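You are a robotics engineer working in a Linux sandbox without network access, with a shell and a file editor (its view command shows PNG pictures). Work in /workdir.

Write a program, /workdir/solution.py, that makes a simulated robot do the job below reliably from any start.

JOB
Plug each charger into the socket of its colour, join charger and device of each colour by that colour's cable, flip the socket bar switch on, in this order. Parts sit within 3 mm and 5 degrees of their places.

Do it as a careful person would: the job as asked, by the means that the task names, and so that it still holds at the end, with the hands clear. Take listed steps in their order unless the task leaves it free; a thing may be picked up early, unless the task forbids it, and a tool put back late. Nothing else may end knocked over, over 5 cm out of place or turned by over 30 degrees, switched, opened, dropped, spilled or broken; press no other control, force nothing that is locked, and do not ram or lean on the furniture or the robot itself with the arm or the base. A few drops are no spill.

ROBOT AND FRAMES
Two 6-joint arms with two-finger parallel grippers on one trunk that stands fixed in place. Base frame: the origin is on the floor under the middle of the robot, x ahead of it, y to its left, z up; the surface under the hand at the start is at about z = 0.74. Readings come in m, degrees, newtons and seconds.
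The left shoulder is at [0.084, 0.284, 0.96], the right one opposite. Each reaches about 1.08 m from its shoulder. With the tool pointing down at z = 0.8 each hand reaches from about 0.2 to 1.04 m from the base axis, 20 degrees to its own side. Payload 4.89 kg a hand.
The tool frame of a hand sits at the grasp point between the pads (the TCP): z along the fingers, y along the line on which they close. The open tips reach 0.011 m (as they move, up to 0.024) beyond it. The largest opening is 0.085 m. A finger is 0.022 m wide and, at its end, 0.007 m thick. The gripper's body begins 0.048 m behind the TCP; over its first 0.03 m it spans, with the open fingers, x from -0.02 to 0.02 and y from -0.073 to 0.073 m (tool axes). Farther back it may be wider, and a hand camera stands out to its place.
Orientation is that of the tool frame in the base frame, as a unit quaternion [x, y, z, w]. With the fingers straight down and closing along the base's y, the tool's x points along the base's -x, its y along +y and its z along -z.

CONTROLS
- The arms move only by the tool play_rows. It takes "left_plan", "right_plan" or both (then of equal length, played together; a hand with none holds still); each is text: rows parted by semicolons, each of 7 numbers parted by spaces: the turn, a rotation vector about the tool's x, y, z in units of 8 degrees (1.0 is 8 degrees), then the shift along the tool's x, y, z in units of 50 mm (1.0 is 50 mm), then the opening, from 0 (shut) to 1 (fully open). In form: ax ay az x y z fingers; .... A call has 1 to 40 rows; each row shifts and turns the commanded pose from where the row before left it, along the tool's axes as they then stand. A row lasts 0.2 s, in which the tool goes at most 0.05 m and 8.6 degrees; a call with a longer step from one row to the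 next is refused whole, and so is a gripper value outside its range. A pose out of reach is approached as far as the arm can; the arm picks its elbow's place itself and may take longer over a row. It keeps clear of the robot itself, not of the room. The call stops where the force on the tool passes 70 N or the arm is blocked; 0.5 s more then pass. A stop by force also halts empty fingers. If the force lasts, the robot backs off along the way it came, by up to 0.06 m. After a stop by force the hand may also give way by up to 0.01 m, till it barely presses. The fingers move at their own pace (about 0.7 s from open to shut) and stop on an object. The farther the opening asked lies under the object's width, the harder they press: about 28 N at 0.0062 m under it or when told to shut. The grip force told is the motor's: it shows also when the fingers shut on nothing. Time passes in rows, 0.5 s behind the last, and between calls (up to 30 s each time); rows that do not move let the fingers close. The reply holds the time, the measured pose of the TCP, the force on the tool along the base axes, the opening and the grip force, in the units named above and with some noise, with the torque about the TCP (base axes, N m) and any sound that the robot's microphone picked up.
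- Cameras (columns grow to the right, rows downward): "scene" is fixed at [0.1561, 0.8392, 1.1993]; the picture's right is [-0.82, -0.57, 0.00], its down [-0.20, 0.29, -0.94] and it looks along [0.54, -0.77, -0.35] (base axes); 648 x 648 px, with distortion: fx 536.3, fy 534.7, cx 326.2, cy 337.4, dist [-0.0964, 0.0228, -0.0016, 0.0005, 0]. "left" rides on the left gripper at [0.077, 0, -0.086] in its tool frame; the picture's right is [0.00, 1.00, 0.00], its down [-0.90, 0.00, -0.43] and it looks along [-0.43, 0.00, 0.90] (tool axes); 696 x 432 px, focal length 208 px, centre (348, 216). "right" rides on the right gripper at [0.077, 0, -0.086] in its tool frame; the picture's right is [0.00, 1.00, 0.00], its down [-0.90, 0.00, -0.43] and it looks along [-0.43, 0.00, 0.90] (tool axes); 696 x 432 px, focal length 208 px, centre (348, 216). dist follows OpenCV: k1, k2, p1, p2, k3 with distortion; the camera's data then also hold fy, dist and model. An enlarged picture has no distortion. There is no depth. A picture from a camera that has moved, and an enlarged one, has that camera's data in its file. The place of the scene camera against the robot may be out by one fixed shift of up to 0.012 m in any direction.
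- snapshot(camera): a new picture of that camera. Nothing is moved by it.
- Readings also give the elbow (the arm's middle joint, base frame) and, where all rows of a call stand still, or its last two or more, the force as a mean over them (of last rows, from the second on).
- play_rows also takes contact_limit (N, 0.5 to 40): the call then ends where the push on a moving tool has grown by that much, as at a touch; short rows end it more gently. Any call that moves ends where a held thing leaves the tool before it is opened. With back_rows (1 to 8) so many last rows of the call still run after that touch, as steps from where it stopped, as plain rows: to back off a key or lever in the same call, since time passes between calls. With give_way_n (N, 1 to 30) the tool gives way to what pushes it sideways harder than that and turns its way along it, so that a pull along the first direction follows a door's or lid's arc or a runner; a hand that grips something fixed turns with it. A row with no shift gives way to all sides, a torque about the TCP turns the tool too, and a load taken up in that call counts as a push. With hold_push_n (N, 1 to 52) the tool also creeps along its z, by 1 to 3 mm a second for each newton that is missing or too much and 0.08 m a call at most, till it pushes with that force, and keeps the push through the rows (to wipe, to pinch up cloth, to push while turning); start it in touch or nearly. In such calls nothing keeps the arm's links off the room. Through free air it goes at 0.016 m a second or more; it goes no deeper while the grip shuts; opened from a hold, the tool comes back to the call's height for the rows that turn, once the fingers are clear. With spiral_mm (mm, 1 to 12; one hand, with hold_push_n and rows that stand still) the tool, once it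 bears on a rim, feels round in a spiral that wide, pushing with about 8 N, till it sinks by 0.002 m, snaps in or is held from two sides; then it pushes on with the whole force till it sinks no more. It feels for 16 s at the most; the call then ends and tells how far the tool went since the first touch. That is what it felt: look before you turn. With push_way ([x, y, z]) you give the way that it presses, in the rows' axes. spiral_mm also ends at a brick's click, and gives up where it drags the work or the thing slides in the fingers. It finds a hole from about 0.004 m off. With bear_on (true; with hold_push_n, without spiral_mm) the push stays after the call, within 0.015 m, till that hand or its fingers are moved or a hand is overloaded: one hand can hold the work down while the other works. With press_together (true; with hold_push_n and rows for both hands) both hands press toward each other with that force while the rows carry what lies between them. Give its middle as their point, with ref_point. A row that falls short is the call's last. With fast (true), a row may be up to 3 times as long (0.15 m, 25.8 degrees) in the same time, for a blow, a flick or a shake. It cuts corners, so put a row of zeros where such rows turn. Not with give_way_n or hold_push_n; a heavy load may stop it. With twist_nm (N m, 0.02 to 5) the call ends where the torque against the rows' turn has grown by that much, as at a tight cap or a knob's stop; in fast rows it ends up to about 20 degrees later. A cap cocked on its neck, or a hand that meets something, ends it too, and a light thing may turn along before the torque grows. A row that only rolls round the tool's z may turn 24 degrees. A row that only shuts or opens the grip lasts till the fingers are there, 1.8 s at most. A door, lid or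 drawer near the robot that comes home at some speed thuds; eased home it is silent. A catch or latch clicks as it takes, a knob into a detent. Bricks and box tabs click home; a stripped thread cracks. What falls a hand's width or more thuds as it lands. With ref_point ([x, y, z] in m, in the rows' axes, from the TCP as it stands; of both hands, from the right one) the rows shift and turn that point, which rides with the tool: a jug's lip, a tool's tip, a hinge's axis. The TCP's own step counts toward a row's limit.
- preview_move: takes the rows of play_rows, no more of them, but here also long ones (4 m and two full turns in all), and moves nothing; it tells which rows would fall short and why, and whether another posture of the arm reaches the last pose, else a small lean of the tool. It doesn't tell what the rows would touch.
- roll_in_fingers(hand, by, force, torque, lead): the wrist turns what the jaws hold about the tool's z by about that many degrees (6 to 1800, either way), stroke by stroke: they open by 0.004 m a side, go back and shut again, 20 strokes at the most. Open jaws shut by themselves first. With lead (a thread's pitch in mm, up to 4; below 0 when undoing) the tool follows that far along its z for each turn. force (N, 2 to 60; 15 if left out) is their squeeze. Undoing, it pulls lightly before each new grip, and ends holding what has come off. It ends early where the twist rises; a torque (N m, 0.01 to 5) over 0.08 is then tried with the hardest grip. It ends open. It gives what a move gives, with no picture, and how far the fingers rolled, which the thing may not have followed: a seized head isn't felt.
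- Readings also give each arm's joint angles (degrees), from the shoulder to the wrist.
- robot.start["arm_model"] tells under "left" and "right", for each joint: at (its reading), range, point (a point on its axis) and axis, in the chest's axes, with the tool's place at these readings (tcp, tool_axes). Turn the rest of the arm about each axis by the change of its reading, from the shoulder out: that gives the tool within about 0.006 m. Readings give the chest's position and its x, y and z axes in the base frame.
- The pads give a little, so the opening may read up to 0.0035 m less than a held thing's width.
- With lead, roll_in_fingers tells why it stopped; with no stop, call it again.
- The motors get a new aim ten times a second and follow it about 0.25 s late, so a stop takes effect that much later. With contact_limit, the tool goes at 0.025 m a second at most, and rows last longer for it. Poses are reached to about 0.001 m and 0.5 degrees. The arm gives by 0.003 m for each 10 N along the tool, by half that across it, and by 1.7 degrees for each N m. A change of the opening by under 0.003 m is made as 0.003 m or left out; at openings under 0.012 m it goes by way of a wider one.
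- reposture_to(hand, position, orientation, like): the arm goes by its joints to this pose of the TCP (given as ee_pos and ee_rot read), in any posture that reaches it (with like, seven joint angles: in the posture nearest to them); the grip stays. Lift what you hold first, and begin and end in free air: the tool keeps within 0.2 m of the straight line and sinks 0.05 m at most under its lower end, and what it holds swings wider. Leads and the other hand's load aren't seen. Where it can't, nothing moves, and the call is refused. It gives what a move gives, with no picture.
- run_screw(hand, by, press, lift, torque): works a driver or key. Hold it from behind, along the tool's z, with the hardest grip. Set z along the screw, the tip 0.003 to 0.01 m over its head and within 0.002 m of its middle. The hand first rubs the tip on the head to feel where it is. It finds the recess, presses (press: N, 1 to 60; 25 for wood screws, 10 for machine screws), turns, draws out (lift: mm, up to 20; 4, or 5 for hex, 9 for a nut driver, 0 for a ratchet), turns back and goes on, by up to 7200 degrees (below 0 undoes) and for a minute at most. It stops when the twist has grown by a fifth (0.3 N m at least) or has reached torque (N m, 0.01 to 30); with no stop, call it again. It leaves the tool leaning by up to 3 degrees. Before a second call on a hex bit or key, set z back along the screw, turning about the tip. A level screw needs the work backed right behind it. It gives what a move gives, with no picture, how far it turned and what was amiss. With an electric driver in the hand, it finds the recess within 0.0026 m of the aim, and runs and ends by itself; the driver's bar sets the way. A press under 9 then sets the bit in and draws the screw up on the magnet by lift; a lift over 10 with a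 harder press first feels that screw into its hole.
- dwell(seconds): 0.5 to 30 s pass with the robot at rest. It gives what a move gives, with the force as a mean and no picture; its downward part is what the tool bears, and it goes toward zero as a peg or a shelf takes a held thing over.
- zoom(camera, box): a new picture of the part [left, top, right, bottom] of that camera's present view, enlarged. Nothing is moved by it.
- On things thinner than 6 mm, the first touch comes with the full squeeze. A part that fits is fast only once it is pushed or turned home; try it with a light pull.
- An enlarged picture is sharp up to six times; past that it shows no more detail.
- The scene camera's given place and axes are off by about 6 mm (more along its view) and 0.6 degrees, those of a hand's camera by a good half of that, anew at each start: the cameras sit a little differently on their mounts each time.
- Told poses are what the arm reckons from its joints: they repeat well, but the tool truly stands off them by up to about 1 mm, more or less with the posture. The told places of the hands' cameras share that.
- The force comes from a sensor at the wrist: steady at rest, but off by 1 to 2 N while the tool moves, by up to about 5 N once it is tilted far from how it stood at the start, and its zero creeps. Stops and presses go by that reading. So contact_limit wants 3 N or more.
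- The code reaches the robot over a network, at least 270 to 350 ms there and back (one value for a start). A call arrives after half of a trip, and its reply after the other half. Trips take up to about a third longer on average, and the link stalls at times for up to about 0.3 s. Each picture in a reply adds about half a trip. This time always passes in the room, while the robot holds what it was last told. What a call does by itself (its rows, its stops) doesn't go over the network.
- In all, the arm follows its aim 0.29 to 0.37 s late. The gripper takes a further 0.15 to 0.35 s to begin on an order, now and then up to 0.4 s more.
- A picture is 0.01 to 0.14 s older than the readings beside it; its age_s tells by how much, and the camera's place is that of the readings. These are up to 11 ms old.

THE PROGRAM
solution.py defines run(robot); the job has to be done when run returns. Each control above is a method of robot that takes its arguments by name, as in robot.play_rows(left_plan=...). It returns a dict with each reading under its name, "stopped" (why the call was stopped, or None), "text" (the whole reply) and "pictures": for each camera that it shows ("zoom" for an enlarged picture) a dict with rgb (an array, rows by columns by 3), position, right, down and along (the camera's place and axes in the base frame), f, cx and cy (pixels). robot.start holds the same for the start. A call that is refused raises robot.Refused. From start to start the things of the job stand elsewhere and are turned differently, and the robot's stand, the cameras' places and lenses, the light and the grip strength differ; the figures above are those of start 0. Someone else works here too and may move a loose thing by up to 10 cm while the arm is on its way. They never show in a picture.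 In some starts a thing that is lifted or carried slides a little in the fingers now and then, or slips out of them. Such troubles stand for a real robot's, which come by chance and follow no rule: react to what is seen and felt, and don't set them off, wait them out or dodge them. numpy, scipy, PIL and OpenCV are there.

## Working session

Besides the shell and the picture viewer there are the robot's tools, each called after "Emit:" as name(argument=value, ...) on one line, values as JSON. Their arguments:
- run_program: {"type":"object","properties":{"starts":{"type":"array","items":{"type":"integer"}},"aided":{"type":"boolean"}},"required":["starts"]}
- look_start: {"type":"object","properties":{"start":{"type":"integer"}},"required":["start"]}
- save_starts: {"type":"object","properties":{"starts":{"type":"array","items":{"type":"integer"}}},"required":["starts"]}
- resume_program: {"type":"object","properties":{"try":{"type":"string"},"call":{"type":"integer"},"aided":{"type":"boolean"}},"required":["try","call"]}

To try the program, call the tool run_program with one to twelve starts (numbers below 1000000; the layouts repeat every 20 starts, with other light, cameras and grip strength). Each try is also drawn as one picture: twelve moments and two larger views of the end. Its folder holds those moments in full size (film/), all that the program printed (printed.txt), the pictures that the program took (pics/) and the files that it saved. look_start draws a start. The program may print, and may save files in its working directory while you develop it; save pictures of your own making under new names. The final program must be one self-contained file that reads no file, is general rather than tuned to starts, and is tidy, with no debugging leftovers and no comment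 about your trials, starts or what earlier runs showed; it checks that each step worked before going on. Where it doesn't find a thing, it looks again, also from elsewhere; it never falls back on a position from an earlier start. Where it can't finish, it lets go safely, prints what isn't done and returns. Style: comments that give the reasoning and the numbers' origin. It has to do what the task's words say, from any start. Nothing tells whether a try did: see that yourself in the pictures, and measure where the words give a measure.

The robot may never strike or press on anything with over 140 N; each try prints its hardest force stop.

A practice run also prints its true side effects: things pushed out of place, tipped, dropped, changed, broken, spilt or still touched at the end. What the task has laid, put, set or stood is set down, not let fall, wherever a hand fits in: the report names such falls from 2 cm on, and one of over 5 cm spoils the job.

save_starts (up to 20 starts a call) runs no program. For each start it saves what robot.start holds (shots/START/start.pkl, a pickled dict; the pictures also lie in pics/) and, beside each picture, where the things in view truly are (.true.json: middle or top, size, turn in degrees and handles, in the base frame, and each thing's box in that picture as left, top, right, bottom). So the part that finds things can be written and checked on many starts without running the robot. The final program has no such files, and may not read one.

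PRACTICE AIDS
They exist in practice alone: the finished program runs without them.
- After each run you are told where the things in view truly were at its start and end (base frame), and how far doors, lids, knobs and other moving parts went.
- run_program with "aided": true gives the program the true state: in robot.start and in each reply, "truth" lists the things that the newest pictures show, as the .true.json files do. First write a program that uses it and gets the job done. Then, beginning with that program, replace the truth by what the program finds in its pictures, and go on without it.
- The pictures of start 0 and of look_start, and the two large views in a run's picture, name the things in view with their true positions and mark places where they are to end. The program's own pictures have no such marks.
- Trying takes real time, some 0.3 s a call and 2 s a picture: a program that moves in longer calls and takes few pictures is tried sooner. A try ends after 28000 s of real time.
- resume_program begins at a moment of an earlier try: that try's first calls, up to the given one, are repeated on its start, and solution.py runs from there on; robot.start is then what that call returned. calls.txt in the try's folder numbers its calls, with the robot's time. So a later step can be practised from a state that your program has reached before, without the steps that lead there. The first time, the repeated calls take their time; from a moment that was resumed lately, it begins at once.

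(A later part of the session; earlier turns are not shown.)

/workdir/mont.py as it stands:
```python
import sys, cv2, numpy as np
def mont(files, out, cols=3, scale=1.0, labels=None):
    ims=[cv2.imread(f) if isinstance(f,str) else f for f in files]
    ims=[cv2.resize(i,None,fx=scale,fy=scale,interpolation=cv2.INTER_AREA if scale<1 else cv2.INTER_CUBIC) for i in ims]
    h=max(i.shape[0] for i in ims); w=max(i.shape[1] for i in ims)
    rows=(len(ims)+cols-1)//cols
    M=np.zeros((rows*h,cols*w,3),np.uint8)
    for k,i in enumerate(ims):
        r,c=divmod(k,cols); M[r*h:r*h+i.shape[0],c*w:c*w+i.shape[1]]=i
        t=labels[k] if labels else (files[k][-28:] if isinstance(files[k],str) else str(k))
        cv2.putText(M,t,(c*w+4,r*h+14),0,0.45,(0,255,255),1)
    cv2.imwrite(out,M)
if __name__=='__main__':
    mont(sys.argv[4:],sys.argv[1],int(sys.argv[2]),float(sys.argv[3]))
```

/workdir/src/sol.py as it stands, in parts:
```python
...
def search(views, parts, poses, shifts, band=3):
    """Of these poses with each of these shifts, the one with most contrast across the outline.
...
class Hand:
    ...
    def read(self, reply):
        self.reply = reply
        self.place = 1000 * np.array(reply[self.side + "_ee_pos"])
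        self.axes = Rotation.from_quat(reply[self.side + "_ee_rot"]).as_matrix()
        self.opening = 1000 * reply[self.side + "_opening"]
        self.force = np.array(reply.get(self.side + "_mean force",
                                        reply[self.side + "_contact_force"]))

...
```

Emit:
run_program(starts=[0,4,5,10,12,17])

```text
start 0: the program ran to its end; ended at 404 s after 200 calls; force stops 0; side effects: none; picture: runs/015_start0/film.png
truly, at the start (base frame, m): red charger middle [0.675, 0.34, 0.775], turned 170.0 degrees; green charger middle [0.661, 0.261, 0.775], turned 170.0 degrees; yellow charger middle [0.582, 0.357, 0.775], turned 170.0 degrees; purple charger middle [0.567, 0.279, 0.775], turned 170.0 degrees; red cable middle [0.634, -0.02, 0.746]; red wide plug middle [0.614, 0.144, 0.748], turned 91.0 degrees; red small plug middle [0.654, 0.143, 0.748], turned 88.0 degrees; green cable middle [0.55, -0.02, 0.746]; green wide plug middle [0.53, 0.144, 0.748], turned 91.0 degrees; green small plug middle [0.57, 0.143, 0.748], turned 87.0 degrees; yellow cable middle [0.634, -0.39, 0.746]; yellow wide plug middle [0.614, -0.226, 0.748], turned 91.0 degrees; yellow small plug middle [0.654, -0.227, 0.748], turned 89.0 degrees; purple cable middle [0.55, -0.39, 0.746]; purple wide plug middle [0.53, -0.226, 0.748], turned 91.0 degrees; purple small plug middle [0.57, -0.227, 0.748], turned 89.0 degrees
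truly, at the end (base frame, m): red charger middle [0.794, 0.412, 0.78], turned -2.0 degrees; green charger middle [0.794, 0.26, 0.78], turned 0.0 degrees; yellow charger middle [0.481, 0.381, 0.775], turned -179.0 degrees; purple charger middle [0.483, 0.302, 0.775], turned -179.0 degrees; red cable middle [0.634, -0.02, 0.746]; red wide plug middle [0.614, 0.144, 0.748], turned 91.0 degrees; red small plug middle [0.654, 0.143, 0.748], turned 88.0 degrees; green cable middle [0.55, -0.02, 0.746]; green wide plug middle [0.53, 0.144, 0.748], turned 91.0 degrees; green small plug middle [0.57, 0.143, 0.748], turned 87.0 degrees; yellow cable middle [0.634, -0.39, 0.746]; yellow wide plug middle [0.614, -0.226, 0.748], turned 91.0 degrees; yellow small plug middle [0.654, -0.227, 0.748], turned 89.0 degrees; purple cable middle [0.55, -0.39, 0.746]; purple wide plug middle [0.53, -0.226, 0.748], turned 91.0 degrees; purple small plug middle [0.57, -0.227, 0.748], turned 89.0 degrees
s[ 569 -227  748   91] pc[473 300 780   2]
   l t 395.9 [ 349.9  339.9 1009.5] [ 0.1 -0.1 -0.1] F [-0.1  0.   0.6] o 85.3 {} ["left joints allow a turn about the tool's z of: [160.0, -180.0]"]
   r t 398.6 [ 506.6  -48.5 1079.2] [-0.2 15.1  0. ] F [-0.4  0.   0.2] o 85.3 {} ["right joints allow a turn about the tool's z of: [140.0, -200.0]"]
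loose rw[613 143 748  89] yw[ 613 -227  748   90] gw[529 144 748  90] pw[ 530 -227  748   89] rs[652 142 748  90] ys[ 653 -227  748   90] gs[568 143 748  90] ps[ 569 -227  748   90] pc[473 300 780   2]
   trouble: the yellow charger is not to be seen
Stopped: the yellow charger is not to be seen. Not done: yellow charger, purple charger, red wide plug, yellow wide plug, green wide plug, purple wide plug, red small plug, yellow small plug, green small plug, purple small plug, switch.
   r t 403.8 [ 350.  -340.4 1009.8] [-0.1 -0.1  0.1] F [0.  0.2 0.1] o 85.3 {} ["right joints allow a turn about the tool's z of: [180.0, -160.0]"]
END False 2 403.8 
............................................................................................................................................................................................................................................................................................................................................................................................................................................................................................................................................................................................................................................................................................................................................................................................................................................................................................................................................................................................................................................................................................................................................................................................................................................................................................................................................................................................................................................................................................................................................................

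start 4: the program ran to its end; ended at 287 s after 156 calls; force stops 0; side effects: none; picture: runs/015_start4/film.png
truly, at the start (base frame, m): red charger middle [0.693, 0.362, 0.775], turned -172.0 degrees; green charger middle [0.704, 0.283, 0.775], turned -172.0 degrees; yellow charger middle [0.599, 0.35, 0.775], turned -172.0 degrees; purple charger middle [0.61, 0.27, 0.775], turned -172.0 degrees; red cable middle [0.634, -0.02, 0.746]; red wide plug middle [0.614, 0.144, 0.748], turned 91.0 degrees; red small plug middle [0.654, 0.143, 0.748], turned 88.0 degrees; green cable middle [0.55, -0.02, 0.746]; green wide plug middle [0.53, 0.144, 0.748], turned 91.0 degrees; green small plug middle [0.57, 0.143, 0.748], turned 87.0 degrees; yellow cable middle [0.634, -0.39, 0.746]; yellow wide plug middle [0.614, -0.226, 0.748], turned 91.0 degrees; yellow small plug middle [0.654, -0.227, 0.748], turned 89.0 degrees; purple cable middle [0.55, -0.39, 0.746]; purple wide plug middle [0.53, -0.226, 0.748], turned 91.0 degrees; purple small plug middle [0.57, -0.227, 0.748], turned 89.0 degrees
truly, at the end (base frame, m): red charger middle [0.703, 0.361, 0.758], turned 175.0 degrees; green charger middle [0.794, 0.26, 0.781], turned 3.0 degrees; yellow charger middle [0.523, 0.308, 0.775], turned -167.0 degrees; purple charger middle [0.539, 0.23, 0.775], turned -167.0 degrees; red cable middle [0.631, -0.024, 0.746]; red wide plug middle [0.606, 0.139, 0.748], turned 93.0 degrees; red small plug middle [0.646, 0.139, 0.748], turned 92.0 degrees; green cable middle [0.547, -0.027, 0.746]; green wide plug middle [0.522, 0.137, 0.748], turned 94.0 degrees; green small plug middle [0.562, 0.136, 0.748], turned 91.0 degrees; yellow cable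 middle [0.634, -0.39, 0.746]; yellow wide plug middle [0.614, -0.226, 0.748], turned 91.0 degrees; yellow small plug middle [0.654, -0.227, 0.748], turned 89.0 degrees; purple cable middle [0.55, -0.39, 0.746]; purple wide plug middle [0.53, -0.226, 0.748], turned 91.0 degrees; purple small plug middle [0.57, -0.227, 0.748], turned 89.0 degrees
92.2 360.4 764.9 169.9   0.    0. ]
   l t 276.9 [697.  390.4 863.8] [170.1   0.1   0.1] F [-0.3 -0.4  1.1] o 61.9 {} ["left joints allow a turn about the tool's z of: [330.0, -10.0]"]
   elsewhere red charger [693.4 361.8 764.5  -3.4   0.    0. ]
   l t 283.5 [691.9 331.9 863.8] [-3.2 -0.   0.1] F [ 0.2 -0.4  0.5] o 61.9 {} ["left joints allow a turn about the tool's z of: [160.0, -180.0]"]
   elsewhere red charger [695.  363.8 755.9 174.8   0.    0. ]
   trouble: the red charger lies out of reach
===== red charger 3 left t 283.5
   trouble: the red charger lies out of reach
Stopped: the red charger lies out of reach. Not done: red charger, yellow charger, purple charger, red wide plug, yellow wide plug, green wide plug, purple wide plug, red small plug, yellow small plug, green small plug, purple small plug, switch.
   l t 287.1 [ 349.7  338.9 1009.4] [ 0.2  0.1 -0. ] F [ 0.5  0.4 -0.2] o 61.9 {} ["left joints allow a turn about the tool's z of: [160.0, -180.0]"]
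END False 1 287.1 
............................................................................................................................................................................................................................................................................................................................................................................................................................................................................................................................................................................................................................................................................................................................................................................................................................................................................................................................................................................................................................................................................................................................................................................................................................................................................................................................................................................................................................................................................................................................................................

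start 5: the program ran to its end; ended at 420 s after 224 calls; force stops 0; side effects: none; picture: runs/015_start5/film.png
truly, at the start (base frame, m): red charger middle [0.607, 0.35, 0.775], turned -180.0 degrees; green charger middle [0.607, 0.27, 0.775], turned -180.0 degrees; yellow charger middle [0.512, 0.35, 0.775], turned -180.0 degrees; purple charger middle [0.512, 0.27, 0.775], turned 180.0 degrees; red cable middle [0.584, -0.02, 0.746]; red wide plug middle [0.564, 0.144, 0.748], turned 91.0 degrees; red small plug middle [0.604, 0.143, 0.748], turned 88.0 degrees; green cable middle [0.5, -0.02, 0.746]; green wide plug middle [0.48, 0.144, 0.748], turned 91.0 degrees; green small plug middle [0.52, 0.143, 0.748], turned 87.0 degrees; yellow cable middle [0.584, -0.39, 0.746]; yellow wide plug middle [0.564, -0.226, 0.748], turned 91.0 degrees; yellow small plug middle [0.604, -0.227, 0.748], turned 89.0 degrees; purple cable middle [0.5, -0.39, 0.746]; purple wide plug middle [0.48, -0.226, 0.748], turned 91.0 degrees; purple small plug middle [0.52, -0.227, 0.748], turned 89.0 degrees
truly, at the end (base frame, m): red charger middle [0.744, 0.412, 0.78], turned -1.0 degrees; green charger middle [0.744, 0.26, 0.78], turned 0.0 degrees; yellow charger middle [0.382, 0.306, 0.771], turned 7.0 degrees; purple charger middle [0.744, 0.336, 0.78], turned 2.0 degrees; red cable middle [0.584, -0.02, 0.746]; red wide plug middle [0.564, 0.144, 0.748], turned 91.0 degrees; red small plug middle [0.604, 0.143, 0.748], turned 88.0 degrees; green cable middle [0.5, -0.02, 0.746]; green wide plug middle [0.48, 0.144, 0.748], turned 91.0 degrees; green small plug middle [0.52, 0.143, 0.748], turned 87.0 degrees; yellow cable middle [0.584,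 -0.39, 0.746]; yellow wide plug middle [0.564, -0.226, 0.748], turned 91.0 degrees; yellow small plug middle [0.604, -0.227, 0.748], turned 89.0 degrees; purple cable middle [0.5, -0.39, 0.746]; purple wide plug middle [0.48, -0.226, 0.748], turned 91.0 degrees; purple small plug middle [0.52, -0.227, 0.748], turned 89.0 degrees
w a turn about the tool's z of: [170.0, -170.0]", "stopped in row 6 (left hand): the force on the tool changed by as much as was asked; the commanded pose now lies on the row's line, as far along as the tool got"]
   l t 416.0 [380.1 305.6 785.9] [  8.  -12.8   0.2] F [ 0.7  0.3 -0.3] o 47.9 {} ["left joints allow a turn about the tool's z of: [170.0, -170.0]"]
   l t 417.6 [379.1 305.2 860. ] [  8.  -12.7   0.2] F [ 0.4  0.  -1.3] o 47.9 {} ["left joints allow a turn about the tool's z of: [180.0, -170.0]"]
   trouble: the yellow charger does not sit in the fingers as it should
Stopped: the yellow charger does not sit in the fingers as it should. Not done: yellow charger, red wide plug, yellow wide plug, green wide plug, purple wide plug, red small plug, yellow small plug, green small plug, purple small plug, switch.
   l t 419.7 [ 349.3  339.3 1009.7] [ 0.  -0.1  0.1] F [ 0.5 -0.1 -0.6] o 47.9 {} ["left joints allow a turn about the tool's z of: [160.0, -180.0]"]
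END False 3 419.7 
............................................................................................................................................................................................................................................................................................................................................................................................................................................................................................................................................................................................................................................................................................................................................................................................................................................................................................................................................................................................................................................................................................................................................................................................................................................................................................................................................................................................................................................................................................................................................................

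start 10: the program ran to its end; ended at 983 s after 426 calls; force stops 0; side effects: none; picture: runs/015_start10/film.png
truly, at the start (base frame, m): red charger middle [0.823, 0.279, 0.775], turned 178.0 degrees; green charger middle [0.82, 0.199, 0.775], turned 178.0 degrees; yellow charger middle [0.728, 0.282, 0.775], turned 178.0 degrees; purple charger middle [0.725, 0.202, 0.775], turned 178.0 degrees; red cable middle [0.734, -0.07, 0.746]; red wide plug middle [0.714, 0.094, 0.748], turned 91.0 degrees; red small plug middle [0.754, 0.093, 0.748], turned 88.0 degrees; green cable middle [0.65, -0.07, 0.746]; green wide plug middle [0.63, 0.094, 0.748], turned 91.0 degrees; green small plug middle [0.67, 0.093, 0.748], turned 87.0 degrees; yellow cable middle [0.734, -0.44, 0.746]; yellow wide plug middle [0.714, -0.276, 0.748], turned 91.0 degrees; yellow small plug middle [0.754, -0.277, 0.748], turned 89.0 degrees; purple cable middle [0.65, -0.44, 0.746]; purple wide plug middle [0.63, -0.276, 0.748], turned 91.0 degrees; purple small plug middle [0.67, -0.277, 0.748], turned 89.0 degrees
truly, at the end (base frame, m): red charger middle [0.894, 0.362, 0.78], turned -1.0 degrees; green charger middle [0.895, 0.21, 0.782], turned -62.0 degrees; yellow charger middle [0.894, 0.134, 0.781], turned -3.0 degrees; purple charger middle [0.895, 0.286, 0.781], turned 11.0 degrees; red cable middle [0.697, 0.188, 0.761]; red wide plug middle [0.848, 0.362, 0.778], turned -5.0 degrees; red small plug middle [0.8, -0.013, 0.775], turned 30.0 degrees; green cable middle [0.722, 0.011, 0.761]; green wide plug middle [0.848, 0.211, 0.781], turned 9.0 degrees; green small plug middle [0.828, -0.2, 0.775], turned 8.0 degrees; yellow cable middle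 [0.729, -0.083, 0.763]; yellow wide plug middle [0.848, 0.134, 0.779], turned 3.0 degrees; yellow small plug middle [0.845, -0.294, 0.783], turned -174.0 degrees; purple cable middle [0.707, 0.084, 0.763]; purple wide plug middle [0.848, 0.286, 0.78], turned 12.0 degrees; purple small plug middle [0.816, -0.108, 0.785], turned 15.0 degrees
o 0.0 {'contact_limit': 10} ["left joints allow a turn about the tool's z of: [170.0, -170.0]", 'heard: click', "stopped in row 18 (left hand): the force on the tool changed by as much as was asked; the commanded pose now lies on the row's line, as far along as the tool got"]
   l t 972.8 [953.5 248.7 881.3] [ 0.  20.3 -0.2] F [-0.7  0.7  0.2] o 0.0 {} ["left joints allow a turn about the tool's z of: [170.0, -170.0]"]
   l t 974.4 [918.3 218.2 884.1] [ 0.1 10.  -0.1] F [-0.5  0.4  0.6] o 85.3 {} ["left joints allow a turn about the tool's z of: [180.0, -170.0]"]
   l t 977.5 [918.2 278.2 882.9] [ 0.1 10.  -0.1] F [-0.9  0.2  0.6] o 85.3 {} ["left joints allow a turn about the tool's z of: [170.0, -170.0]"]
   fit 111 rocker [938.7 248.2 821.9   0.2  -6.6   0. ] 0.97
   l t 982.3 [ 349.6  337.7 1008. ] [ 0.   0.3 -0.2] F [-0.5  0.3  0.2] o 85.3 {} ["left joints allow a turn about the tool's z of: [160.0, -180.0]"]
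   missed left [ 350.  340. 1010.] [-0.4 -2.3 -2. ]
END True 12 982.3 
............................................................................................................................................................................................................................................................................................................................................................................................................................................................................................................................................................................................................................................................................................................................................................................................................................................................................................................................................................................................................................................................................................................................................................................................................................................................................................................................................................................................................................................................................................................................................................

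start 12: the program ran to its end; ended at 928 s after 424 calls; force stops 0; side effects: none; picture: runs/015_start12/film.png
truly, at the start (base frame, m): red charger middle [0.776, 0.308, 0.775], turned 174.0 degrees; green charger middle [0.768, 0.229, 0.775], turned 174.0 degrees; yellow charger middle [0.682, 0.318, 0.775], turned 174.0 degrees; purple charger middle [0.673, 0.239, 0.775], turned 174.0 degrees; red cable middle [0.684, -0.07, 0.746]; red wide plug middle [0.664, 0.094, 0.748], turned 91.0 degrees; red small plug middle [0.704, 0.093, 0.748], turned 88.0 degrees; green cable middle [0.6, -0.07, 0.746]; green wide plug middle [0.58, 0.094, 0.748], turned 91.0 degrees; green small plug middle [0.62, 0.093, 0.748], turned 87.0 degrees; yellow cable middle [0.677, -0.446, 0.746]; yellow wide plug middle [0.665, -0.281, 0.748], turned 88.0 degrees; yellow small plug middle [0.705, -0.284, 0.748], turned 86.0 degrees; purple cable middle [0.593, -0.442, 0.746]; purple wide plug middle [0.581, -0.277, 0.748], turned 88.0 degrees; purple small plug middle [0.621, -0.28, 0.748], turned 86.0 degrees
truly, at the end (base frame, m): red charger middle [0.844, 0.362, 0.781], turned -2.0 degrees; green charger middle [0.845, 0.21, 0.781], turned 20.0 degrees; yellow charger middle [0.845, 0.134, 0.781], turned -44.0 degrees; purple charger middle [0.845, 0.286, 0.781], turned -23.0 degrees; red cable middle [0.659, 0.181, 0.763]; red wide plug middle [0.798, 0.362, 0.78], turned -21.0 degrees; red small plug middle [0.754, 0.004, 0.775], turned 63.0 degrees; green cable middle [0.667, 0.051, 0.766]; green wide plug middle [0.798, 0.21, 0.781], turned 0.0 degrees; green small plug middle [0.75, -0.185, 0.775], turned 70.0 degrees; yellow cable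 middle [0.624, -0.053, 0.758]; yellow wide plug middle [0.798, 0.135, 0.78], turned -43.0 degrees; yellow small plug middle [0.706, -0.265, 0.749], turned 159.0 degrees; purple cable middle [0.641, 0.095, 0.766]; purple wide plug middle [0.798, 0.287, 0.781], turned -107.0 degrees; purple small plug middle [0.751, -0.092, 0.784], turned -1.0 degrees
90.0]", "stopped in row 5 (right hand): the force on the tool changed by as much as was asked; the commanded pose now lies on the row's line, as far along as the tool got"]
   floor at 6.233948192724142
   r t 921.5 [ 702.6 -261.5  777.3] [-20.7  -0.    0. ] F [-0.1 -0.7  0.3] o 22.1 {} ["right joints allow a turn about the tool's z of: [150.0, -190.0]"]
   r t 923.2 [ 702.6 -261.5  777.3] [-20.7  -0.    0. ] F [-0.1 -0.4  0.1] o 30.0 {} ["right joints allow a turn about the tool's z of: [150.0, -190.0]"]
   r t 924.7 [ 702.1 -261.4  859.5] [-20.7  -0.    0. ] F [-0.2 -0.3 -0.2] o 30.0 {} ["right joints allow a turn about the tool's z of: [150.0, -190.0]"]
   trouble: a finger met something beside the yellow small plug
Stopped: a finger met something beside the yellow small plug. Not done: yellow small plug, switch.
   r t 928.0 [ 350.2 -338.7 1010.5] [-0.3 -0.3 -0.2] F [-0.1 -1.2  0.3] o 30.0 {} ["right joints allow a turn about the tool's z of: [180.0, -160.0]"]
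END False 11 928.0 
............................................................................................................................................................................................................................................................................................................................................................................................................................................................................................................................................................................................................................................................................................................................................................................................................................................................................................................................................................................................................................................................................................................................................................................................................................................................................................................................................................................................................................................................................................................................................................

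start 17: the program ran to its end; ended at 932 s after 421 calls; force stops 0; side effects: none; picture: runs/015_start17/film.png
truly, at the start (base frame, m): red charger middle [0.718, 0.359, 0.775], turned 170.0 degrees; green charger middle [0.705, 0.28, 0.775], turned 170.0 degrees; yellow charger middle [0.624, 0.375, 0.775], turned 170.0 degrees; purple charger middle [0.611, 0.296, 0.775], turned 170.0 degrees; red cable middle [0.634, -0.02, 0.746]; red wide plug middle [0.614, 0.144, 0.748], turned 91.0 degrees; red small plug middle [0.654, 0.143, 0.748], turned 88.0 degrees; green cable middle [0.55, -0.02, 0.746]; green wide plug middle [0.53, 0.144, 0.748], turned 91.0 degrees; green small plug middle [0.57, 0.143, 0.748], turned 87.0 degrees; yellow cable middle [0.634, -0.39, 0.746]; yellow wide plug middle [0.614, -0.226, 0.748], turned 91.0 degrees; yellow small plug middle [0.654, -0.227, 0.748], turned 89.0 degrees; purple cable middle [0.55, -0.39, 0.746]; purple wide plug middle [0.53, -0.226, 0.748], turned 91.0 degrees; purple small plug middle [0.57, -0.227, 0.748], turned 89.0 degrees
truly, at the end (base frame, m): red charger middle [0.795, 0.412, 0.781], turned 2.0 degrees; green charger middle [0.794, 0.261, 0.781], turned -7.0 degrees; yellow charger middle [0.794, 0.184, 0.781], turned -1.0 degrees; purple charger middle [0.795, 0.336, 0.782], turned -82.0 degrees; red cable middle [0.592, 0.253, 0.762]; red wide plug middle [0.748, 0.412, 0.781], turned -2.0 degrees; red small plug middle [0.696, 0.056, 0.775], turned -1.0 degrees; green cable middle [0.605, 0.087, 0.76]; green wide plug middle [0.748, 0.261, 0.779], turned -1.0 degrees; green small plug middle [0.696, -0.133, 0.775], turned 62.0 degrees; yellow cable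 middle [0.573, -0.001, 0.756]; yellow wide plug middle [0.748, 0.185, 0.779], turned 1.0 degrees; yellow small plug middle [0.657, -0.208, 0.749], turned 163.0 degrees; purple cable middle [0.59, 0.141, 0.764]; purple wide plug middle [0.748, 0.336, 0.782], turned -122.0 degrees; purple small plug middle [0.697, -0.039, 0.785], turned -34.0 degrees
00.0]", "stopped in row 4 (right hand): the force on the tool changed by as much as was asked; the commanded pose now lies on the row's line, as far along as the tool got"]
   floor at 8.108065979230219
   r t 925.5 [ 652.5 -206.4  776.8] [-17.2   0.1   0. ] F [-0.1  0.5  0.5] o 22.0 {} ["right joints allow a turn about the tool's z of: [150.0, -200.0]"]
   r t 927.3 [ 652.6 -206.4  776.8] [-17.2   0.1   0. ] F [-0.1  0.4  0.2] o 30.1 {} ["right joints allow a turn about the tool's z of: [150.0, -200.0]"]
   r t 929.0 [ 653.7 -206.5  859.6] [-17.2   0.1   0. ] F [-0.2  0.5  0. ] o 30.1 {} ["right joints allow a turn about the tool's z of: [150.0, -200.0]"]
   trouble: a finger met something beside the yellow small plug
Stopped: a finger met something beside the yellow small plug. Not done: yellow small plug, switch.
   r t 932.3 [ 350.6 -339.6 1010.7] [ 0.  -0.  -0.1] F [-0.4  0.1 -0.3] o 30.1 {} ["right joints allow a turn about the tool's z of: [180.0, -160.0]"]
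END False 11 932.3 
............................................................................................................................................................................................................................................................................................................................................................................................................................................................................................................................................................................................................................................................................................................................................................................................................................................................................................................................................................................................................................................................................................................................................................................................................................................................................................................................................................................................................................................................................................................................................................
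```

```bash
cd /workdir && cat > pl.py <<'EOF'
import sys,re,glob
# pl.py dir [from-regex] [to-regex] : compact printed log
L=open(glob.glob('/workdir/runs/'+sys.argv[1])[0]+'/printed.txt').read().splitlines()
on=len(sys.argv)<3
for l in L:
    if not on and re.search(sys.argv[2],l): on=True
    elif on and len(sys.argv)>3 and re.search(sys.argv[3],l): break
    if not on: continue
    l=re.sub(r'"(left|right) joints allow[^"]*",? ?','',l); l=re.sub(r'"stopped in row (\d+) [^:]*: the force on the tool changed[^"]*"',r'TOUCH',l)
    if l.endswith('{} []') or l.startswith('....'): continue
    l=re.sub(r' +',' ',l).replace('[ ','[').replace(' ]',']').replace("'contact_limit': ",'cl').replace("'hold_push_n': ",'push').replace("'spiral_mm': ",'sp').replace('the left tool went since the first touch','went').replace('the right tool went since the first touch','went').replace(' -0. ',' 0 ').replace(' 0. ',' 0 ')
    print(l[:210])
EOF
python3 pl.py 015_start0 | head -90
```

```text
middles [718.5 198.5] [682. -129.]
 mount [-2. 2.3 9.2 -1.2 8.2 2.8] [-1. 1.6 -0.7] [187 102 47 58 58 72]
 mount [-0.7 1.4 2.9 3.1 4.3 3.3] [-0.7 0 -0.7] [212 82 28 51 27 68]
board Area(pose=array([776., -83., 768., 0., 0., 0.]), half=array([91.5, 195.5])) [701. 61.1 778. 0 0. 0.] [702. -227.5 778. 0 0. 0.] [703. -131.7 778. 0 0. 0.] [702. -35.3 778. 0 0. 0.] 6929
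loose rw[612 144 748 90] yw[613 -227 748 89] gw[528 144 748 90] pw[529 -227 748 90] rs[652 142 748 91] ys[653 -227 748 90] gs[568 143 748 90] ps[569 -227 748 90]
loose rw[614 143 748 90] yw[613 -227 748 89] gw[530 143 749 91] pw[529 -227 748 90] rs[654 143 748 90] ys[653 -227 748 90] gs[570 143 748 90] ps[569 -227 748 90] rc[666 341 778 -10] yc[573 356 782 -10] gc[652 2
 fit 18 port [814.2 183.1 778.9 0 0. 0.3] 0.74
 fit 20 port [814.4 259.2 779.2 0 0. 0.3] 0.59
 fit 22 port [814.7 335.3 778.6 0 0. 0.3] 0.78
 fit 24 port [814.6 411.3 778.7 0 0. 0.3] 0.92
===== red charger 0 left t 83.4
 fit 26 lying [667.1 341. 775.1 -10.5 -0.5 -1.2] 0.81
 l t 93.5 [667.2 340.8 788.5] [-10.4 -0.1 -0.] F [0.3 0.2 0.2] o 62.3 {cl8} []
 fit 27 taken [667.1 339.5 775.1 -10.5 -2.8 0.] 0.75
 believed [667.1 340.8 775.1 -10.5 0 0.]
 carry [667.1 340.8 705.6 411.5] 791.0
 fit 28 held [762.4 410. 778.5 -0.3 -2.6 0.1] 0.65
 believed [762.1 411. 778.5 -0.3 0.2 0.1]
 tip off [-2.8 -0.6 -0.1] [-0.4 -0.3 0.1]
 l t 105.4 [771.1 412.2 792.2] [-0.2 2.6 0.2] F [-0.2 0.1 -0.1] o 40.0 {cl4} [TOUCH]
 tip off [1.3 -0.4 -0.3] [-0.4 -0.2 0.1]
 l t 112.0 [780.9 412.1 793.2] [-0.2 1.7 -0.2] F [-7. -0.9 1.6] o 40.0 {push9, sp2} ['went: [0.0098, -0.0003, 0.0009]', 'stopped in row 2 (left hand): it sank and bears again, or is held from two sides; the com
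 tip off [10.9 -0.6 0.] [-0.4 -1.1 -0.3]
 l t 115.0 [787.1 411.9 792.6] [-0.1 0.3 -0.2] F [-21. 0.7 3.1] o 40.0 {push28} ['heard: snap']
 tip off [16.8 -0.8 -1.7] [-0.3 -2.4 -0.3]
 tip off [16.8 -0.8 -1.7] [-0.3 -2.4 -0.3]
 tip off [16.8 -0.8 -1.7] [-0.3 -2.4 -0.3]
 tip off [16.8 -0.7 -1.2] [-0.3 -1.8 -0.5]
===== green charger 0 left t 119.7
 fit 30 lying [652.5 262.5 775.2 -10.3 -0.4 1.5] 0.96
 l t 129.1 [652.5 262.6 788.3] [-10.3 0.4 -0.1] F [-0.2 0.2 0.5] o 62.1 {cl8} []
 trouble: the fingers closed to 0.0 mm, not 40.1 mm
===== green charger 1 left t 134.4
 fit 32 lying [658.1 328.6 775. 2.9 -0.1 1.7] 0.95
 l t 143.8 [658.8 328.6 787.5] [2.7 0.1 0.1] F [-0.2 0.1 0.1] o 62.1 {cl8} []
 fit 33 taken [658.3 327.6 775. 2.6 -2.2 0.] 0.81
 believed [658.1 328.6 775. 2.9 0 0.]
 carry [658.1 328.6 705.4 259.4] 791.0
 fit 34 held [761.7 258.3 779.6 -0.1 -4.5 0.1] 0.51
 believed [760.7 259. 779.6 -0.1 0.2 0.1]
 tip off [-2.7 -0.4 0.7] [-0.1 0 0.2]
 l t 155.4 [773. 260.1 791.6] [-0.2 4.7 0.5] F [-0.6 0.4 -1.9] o 40.0 {cl4} []
 tip off [3.9 0.2 -0.5] [-0.1 -0.3 0.2]
 tip off [3.9 0.2 -0.5] [-0.1 -0.3 0.2]
 l t 158.4 [784.6 259.8 791.4] [-0.2 3.7 0.4] F [-18.4 1.7 1.4] o 40.0 {push28} []
 tip off [15.2 -0.1 -1.5] [-0.1 -1.3 0.1]
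 l t 161.3 [793.5 260. 790.6] [-0.2 3.3 0.4] F [-29.1 2.5 2.2] o 40.0 {push36.4} []
 tip off [24. 0.1 -2.6] [-0.1 -1.6 0.1]
 tip off [24. 0.1 -1.8] [-0.2 -0.7 -0.1]
 fit 35 held [754.4 259.5 780.3 -0.5 -1.6 -0.3] 0.56
 believed [762.2 260. 780.3 0.1 1.2 -0.3]
 tip off [-1.8 0.3 0.8] [-0.3 0.7 0.]
 l t 170.4 [778.6 260.8 792.8] [0.2 8.5 0.2] F [-0.6 0.3 -0.1] o 40.0 {cl4} [TOUCH]
 tip off [2.6 0.3 1.3] [-0.3 0.7 0.]
 tip off [2.6 0.3 1.3] [-0.3 0.7 0.]
 l t 173.4 [785. 260.1 788.3] [0.3 7.3 0.3] F [-20.3 1.7 -2.3] o 40.0 {push28} []
 tip off [8.7 -0.3 -4.] [-0.2 -0.4 0.1]
 l t 176.3 [797. 260.3 786.3] [0.4 6.5 0.4] F [-26.1 1.1 -8.4] o 40.0 {push36.4} []
 tip off [20.5 0 -6.6] [-0. -1.2 0.2]
 tip off [20.5 0 -5.6] [-0. -0.2 0.1]
 missed left [767.2 260.4 792.] [1.8 0.3 3.1]
 fit 36 held [759. 260.4 782.1 -2.2 18.1 0.1] 0.20
 believed [763.6 259.6 782.1 -0.2 1.9 0.1]
 carry [763.6 259.6 658.1 328.6] 791.0
 l t 185.0 [664.8 329.8 798.8] [3.2 7.8 0.] F [2.3 1. 0.3] o 40.0 {cl5} [TOUCH]
 trouble: the green charger does not sit in the fingers as it should
===== green charger 2 left t 188.1
 fit 38 lying [653.9 326.8 759.4 -1.3 -13.7 -2.2] 0.94
 l t 196.9 [654. 326.8 772.7] [-1. 0 0.5] F [-0.1 0.2 1.1] o 62.1 {cl8} []
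 fit 39 taken [654.1 325.3 759.4 -1.1 -15.5 -0.] 0.71
 believed [653.9 326.9 759.4 -1.3 -13.7 -0.]
 carry [653.9 326.9 705.4 259.4] 791.0
 fit 40 held [761.6 258.6 779.3 -0.3 -1.4 -0.1] 0.66
 believed [761. 259.4 779.3 -0.3 0.1 -0.1]
 tip off [-2.6 0 -0.4] [-0.2 -0.2 -0.3]
 l t 208.9 [767.4 260. 791.5] [0.1 15.2 -0.] F [0.1 1. 0.2] o 40.0 {cl4} [TOUCH]
 tip off [0.9 -0.1 -0.5] [-0.2 -0.1 -0.3]
 l t 214.7 [777.9 260.4 791.9] [-0.8 15.2 0.4] F [-6.7 0.4 2.] o 40.0 {push9, sp2} ['went: [0.0104, 0.0004, 0.0001]', 'stopped in row 2 (left hand): it sank and bears again, or is held from two sides; the comma
 tip off [11.4 -0.2 -0.1] [-0.9 -0.1 0.2]
 l t 217.7 [783.4 260.1 791.3] [-0.6 14. 0.3] F [-21.6 2.3 3.] o 40.0 {push28} ['heard: snap']
 tip off [16.6 -0.5 -1.7] [-0.8 -1.2 0.]
 tip off [16.6 -0.5 -1.7] [-0.8 -1.2 0.]
 tip off [16.6 -0.5 -1.7] [-0.8 -1.2 0.]
 tip off [16.6 -0.6 -1.5] [-1. -1. -0.1]
===== yellow charger 0 left t 223.0
 missed left [567.6 326.9 881.9] [-0. 0.7 -2.2]
 not there yellow charger
loose rw[614 143 748 90] yw[613 -227 748 89] gw[530 143 749 91] pw[529 -227 748 90] rs[653 143 748 90] ys[653 -227 748 90] gs[570 143 748 90] ps[569 -227 748 90] pc[559 279 780 -10]
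loose rw[612 145 748 89] yw[613 -226 748 89] gw[528 144 748 91] pw[529 -227 748 90] rs[652 142 748 91] ys[653 -227 748 90] gs[568 143 748 90] ps[569 -227 748 90] pc[559 279 780 -10]
loose rw[614 142 748 91] yw[613 -226 748 89] gw[528 144 748 91] pw[529 -227 748 90] rs[654 142 748 90] ys[653 -227 748 90] gs[568 143 748 90] ps[569 -227 748 90] pc[559 279 780 -10]Exception ignored on flushing sys.stdout:
BrokenPipeError: [Errno 32] Broken pipe
```

View /workdir/runs/015_start10/film.png

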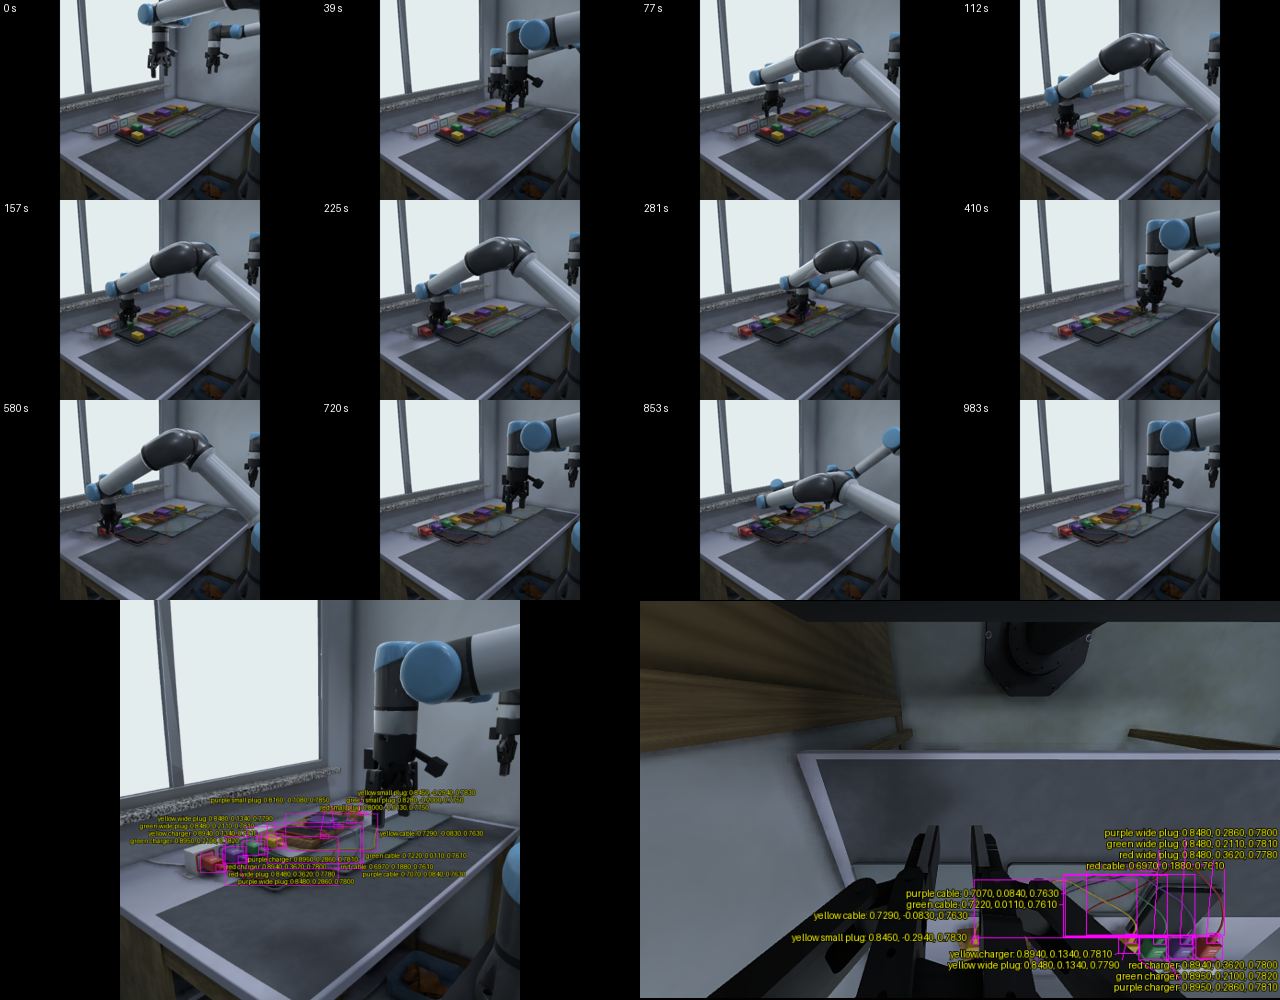

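```bash
cd /workdir && python3 - <<'EOF'
from mont import mont
d='runs/015_start0/'
mont([d+f for f in ('fit_027_taken.jpg','fit_028_held.jpg','fit_034_held.jpg','fit_035_held.jpg','fit_036_held.jpg','fit_040_held.jpg')],'v/a.png',3,.9)
mont([d+f for f in ('fit_020_port.jpg','fit_026_lying.jpg')],'v/b.png',1,1)
EOF
```

```text
(no output)
```

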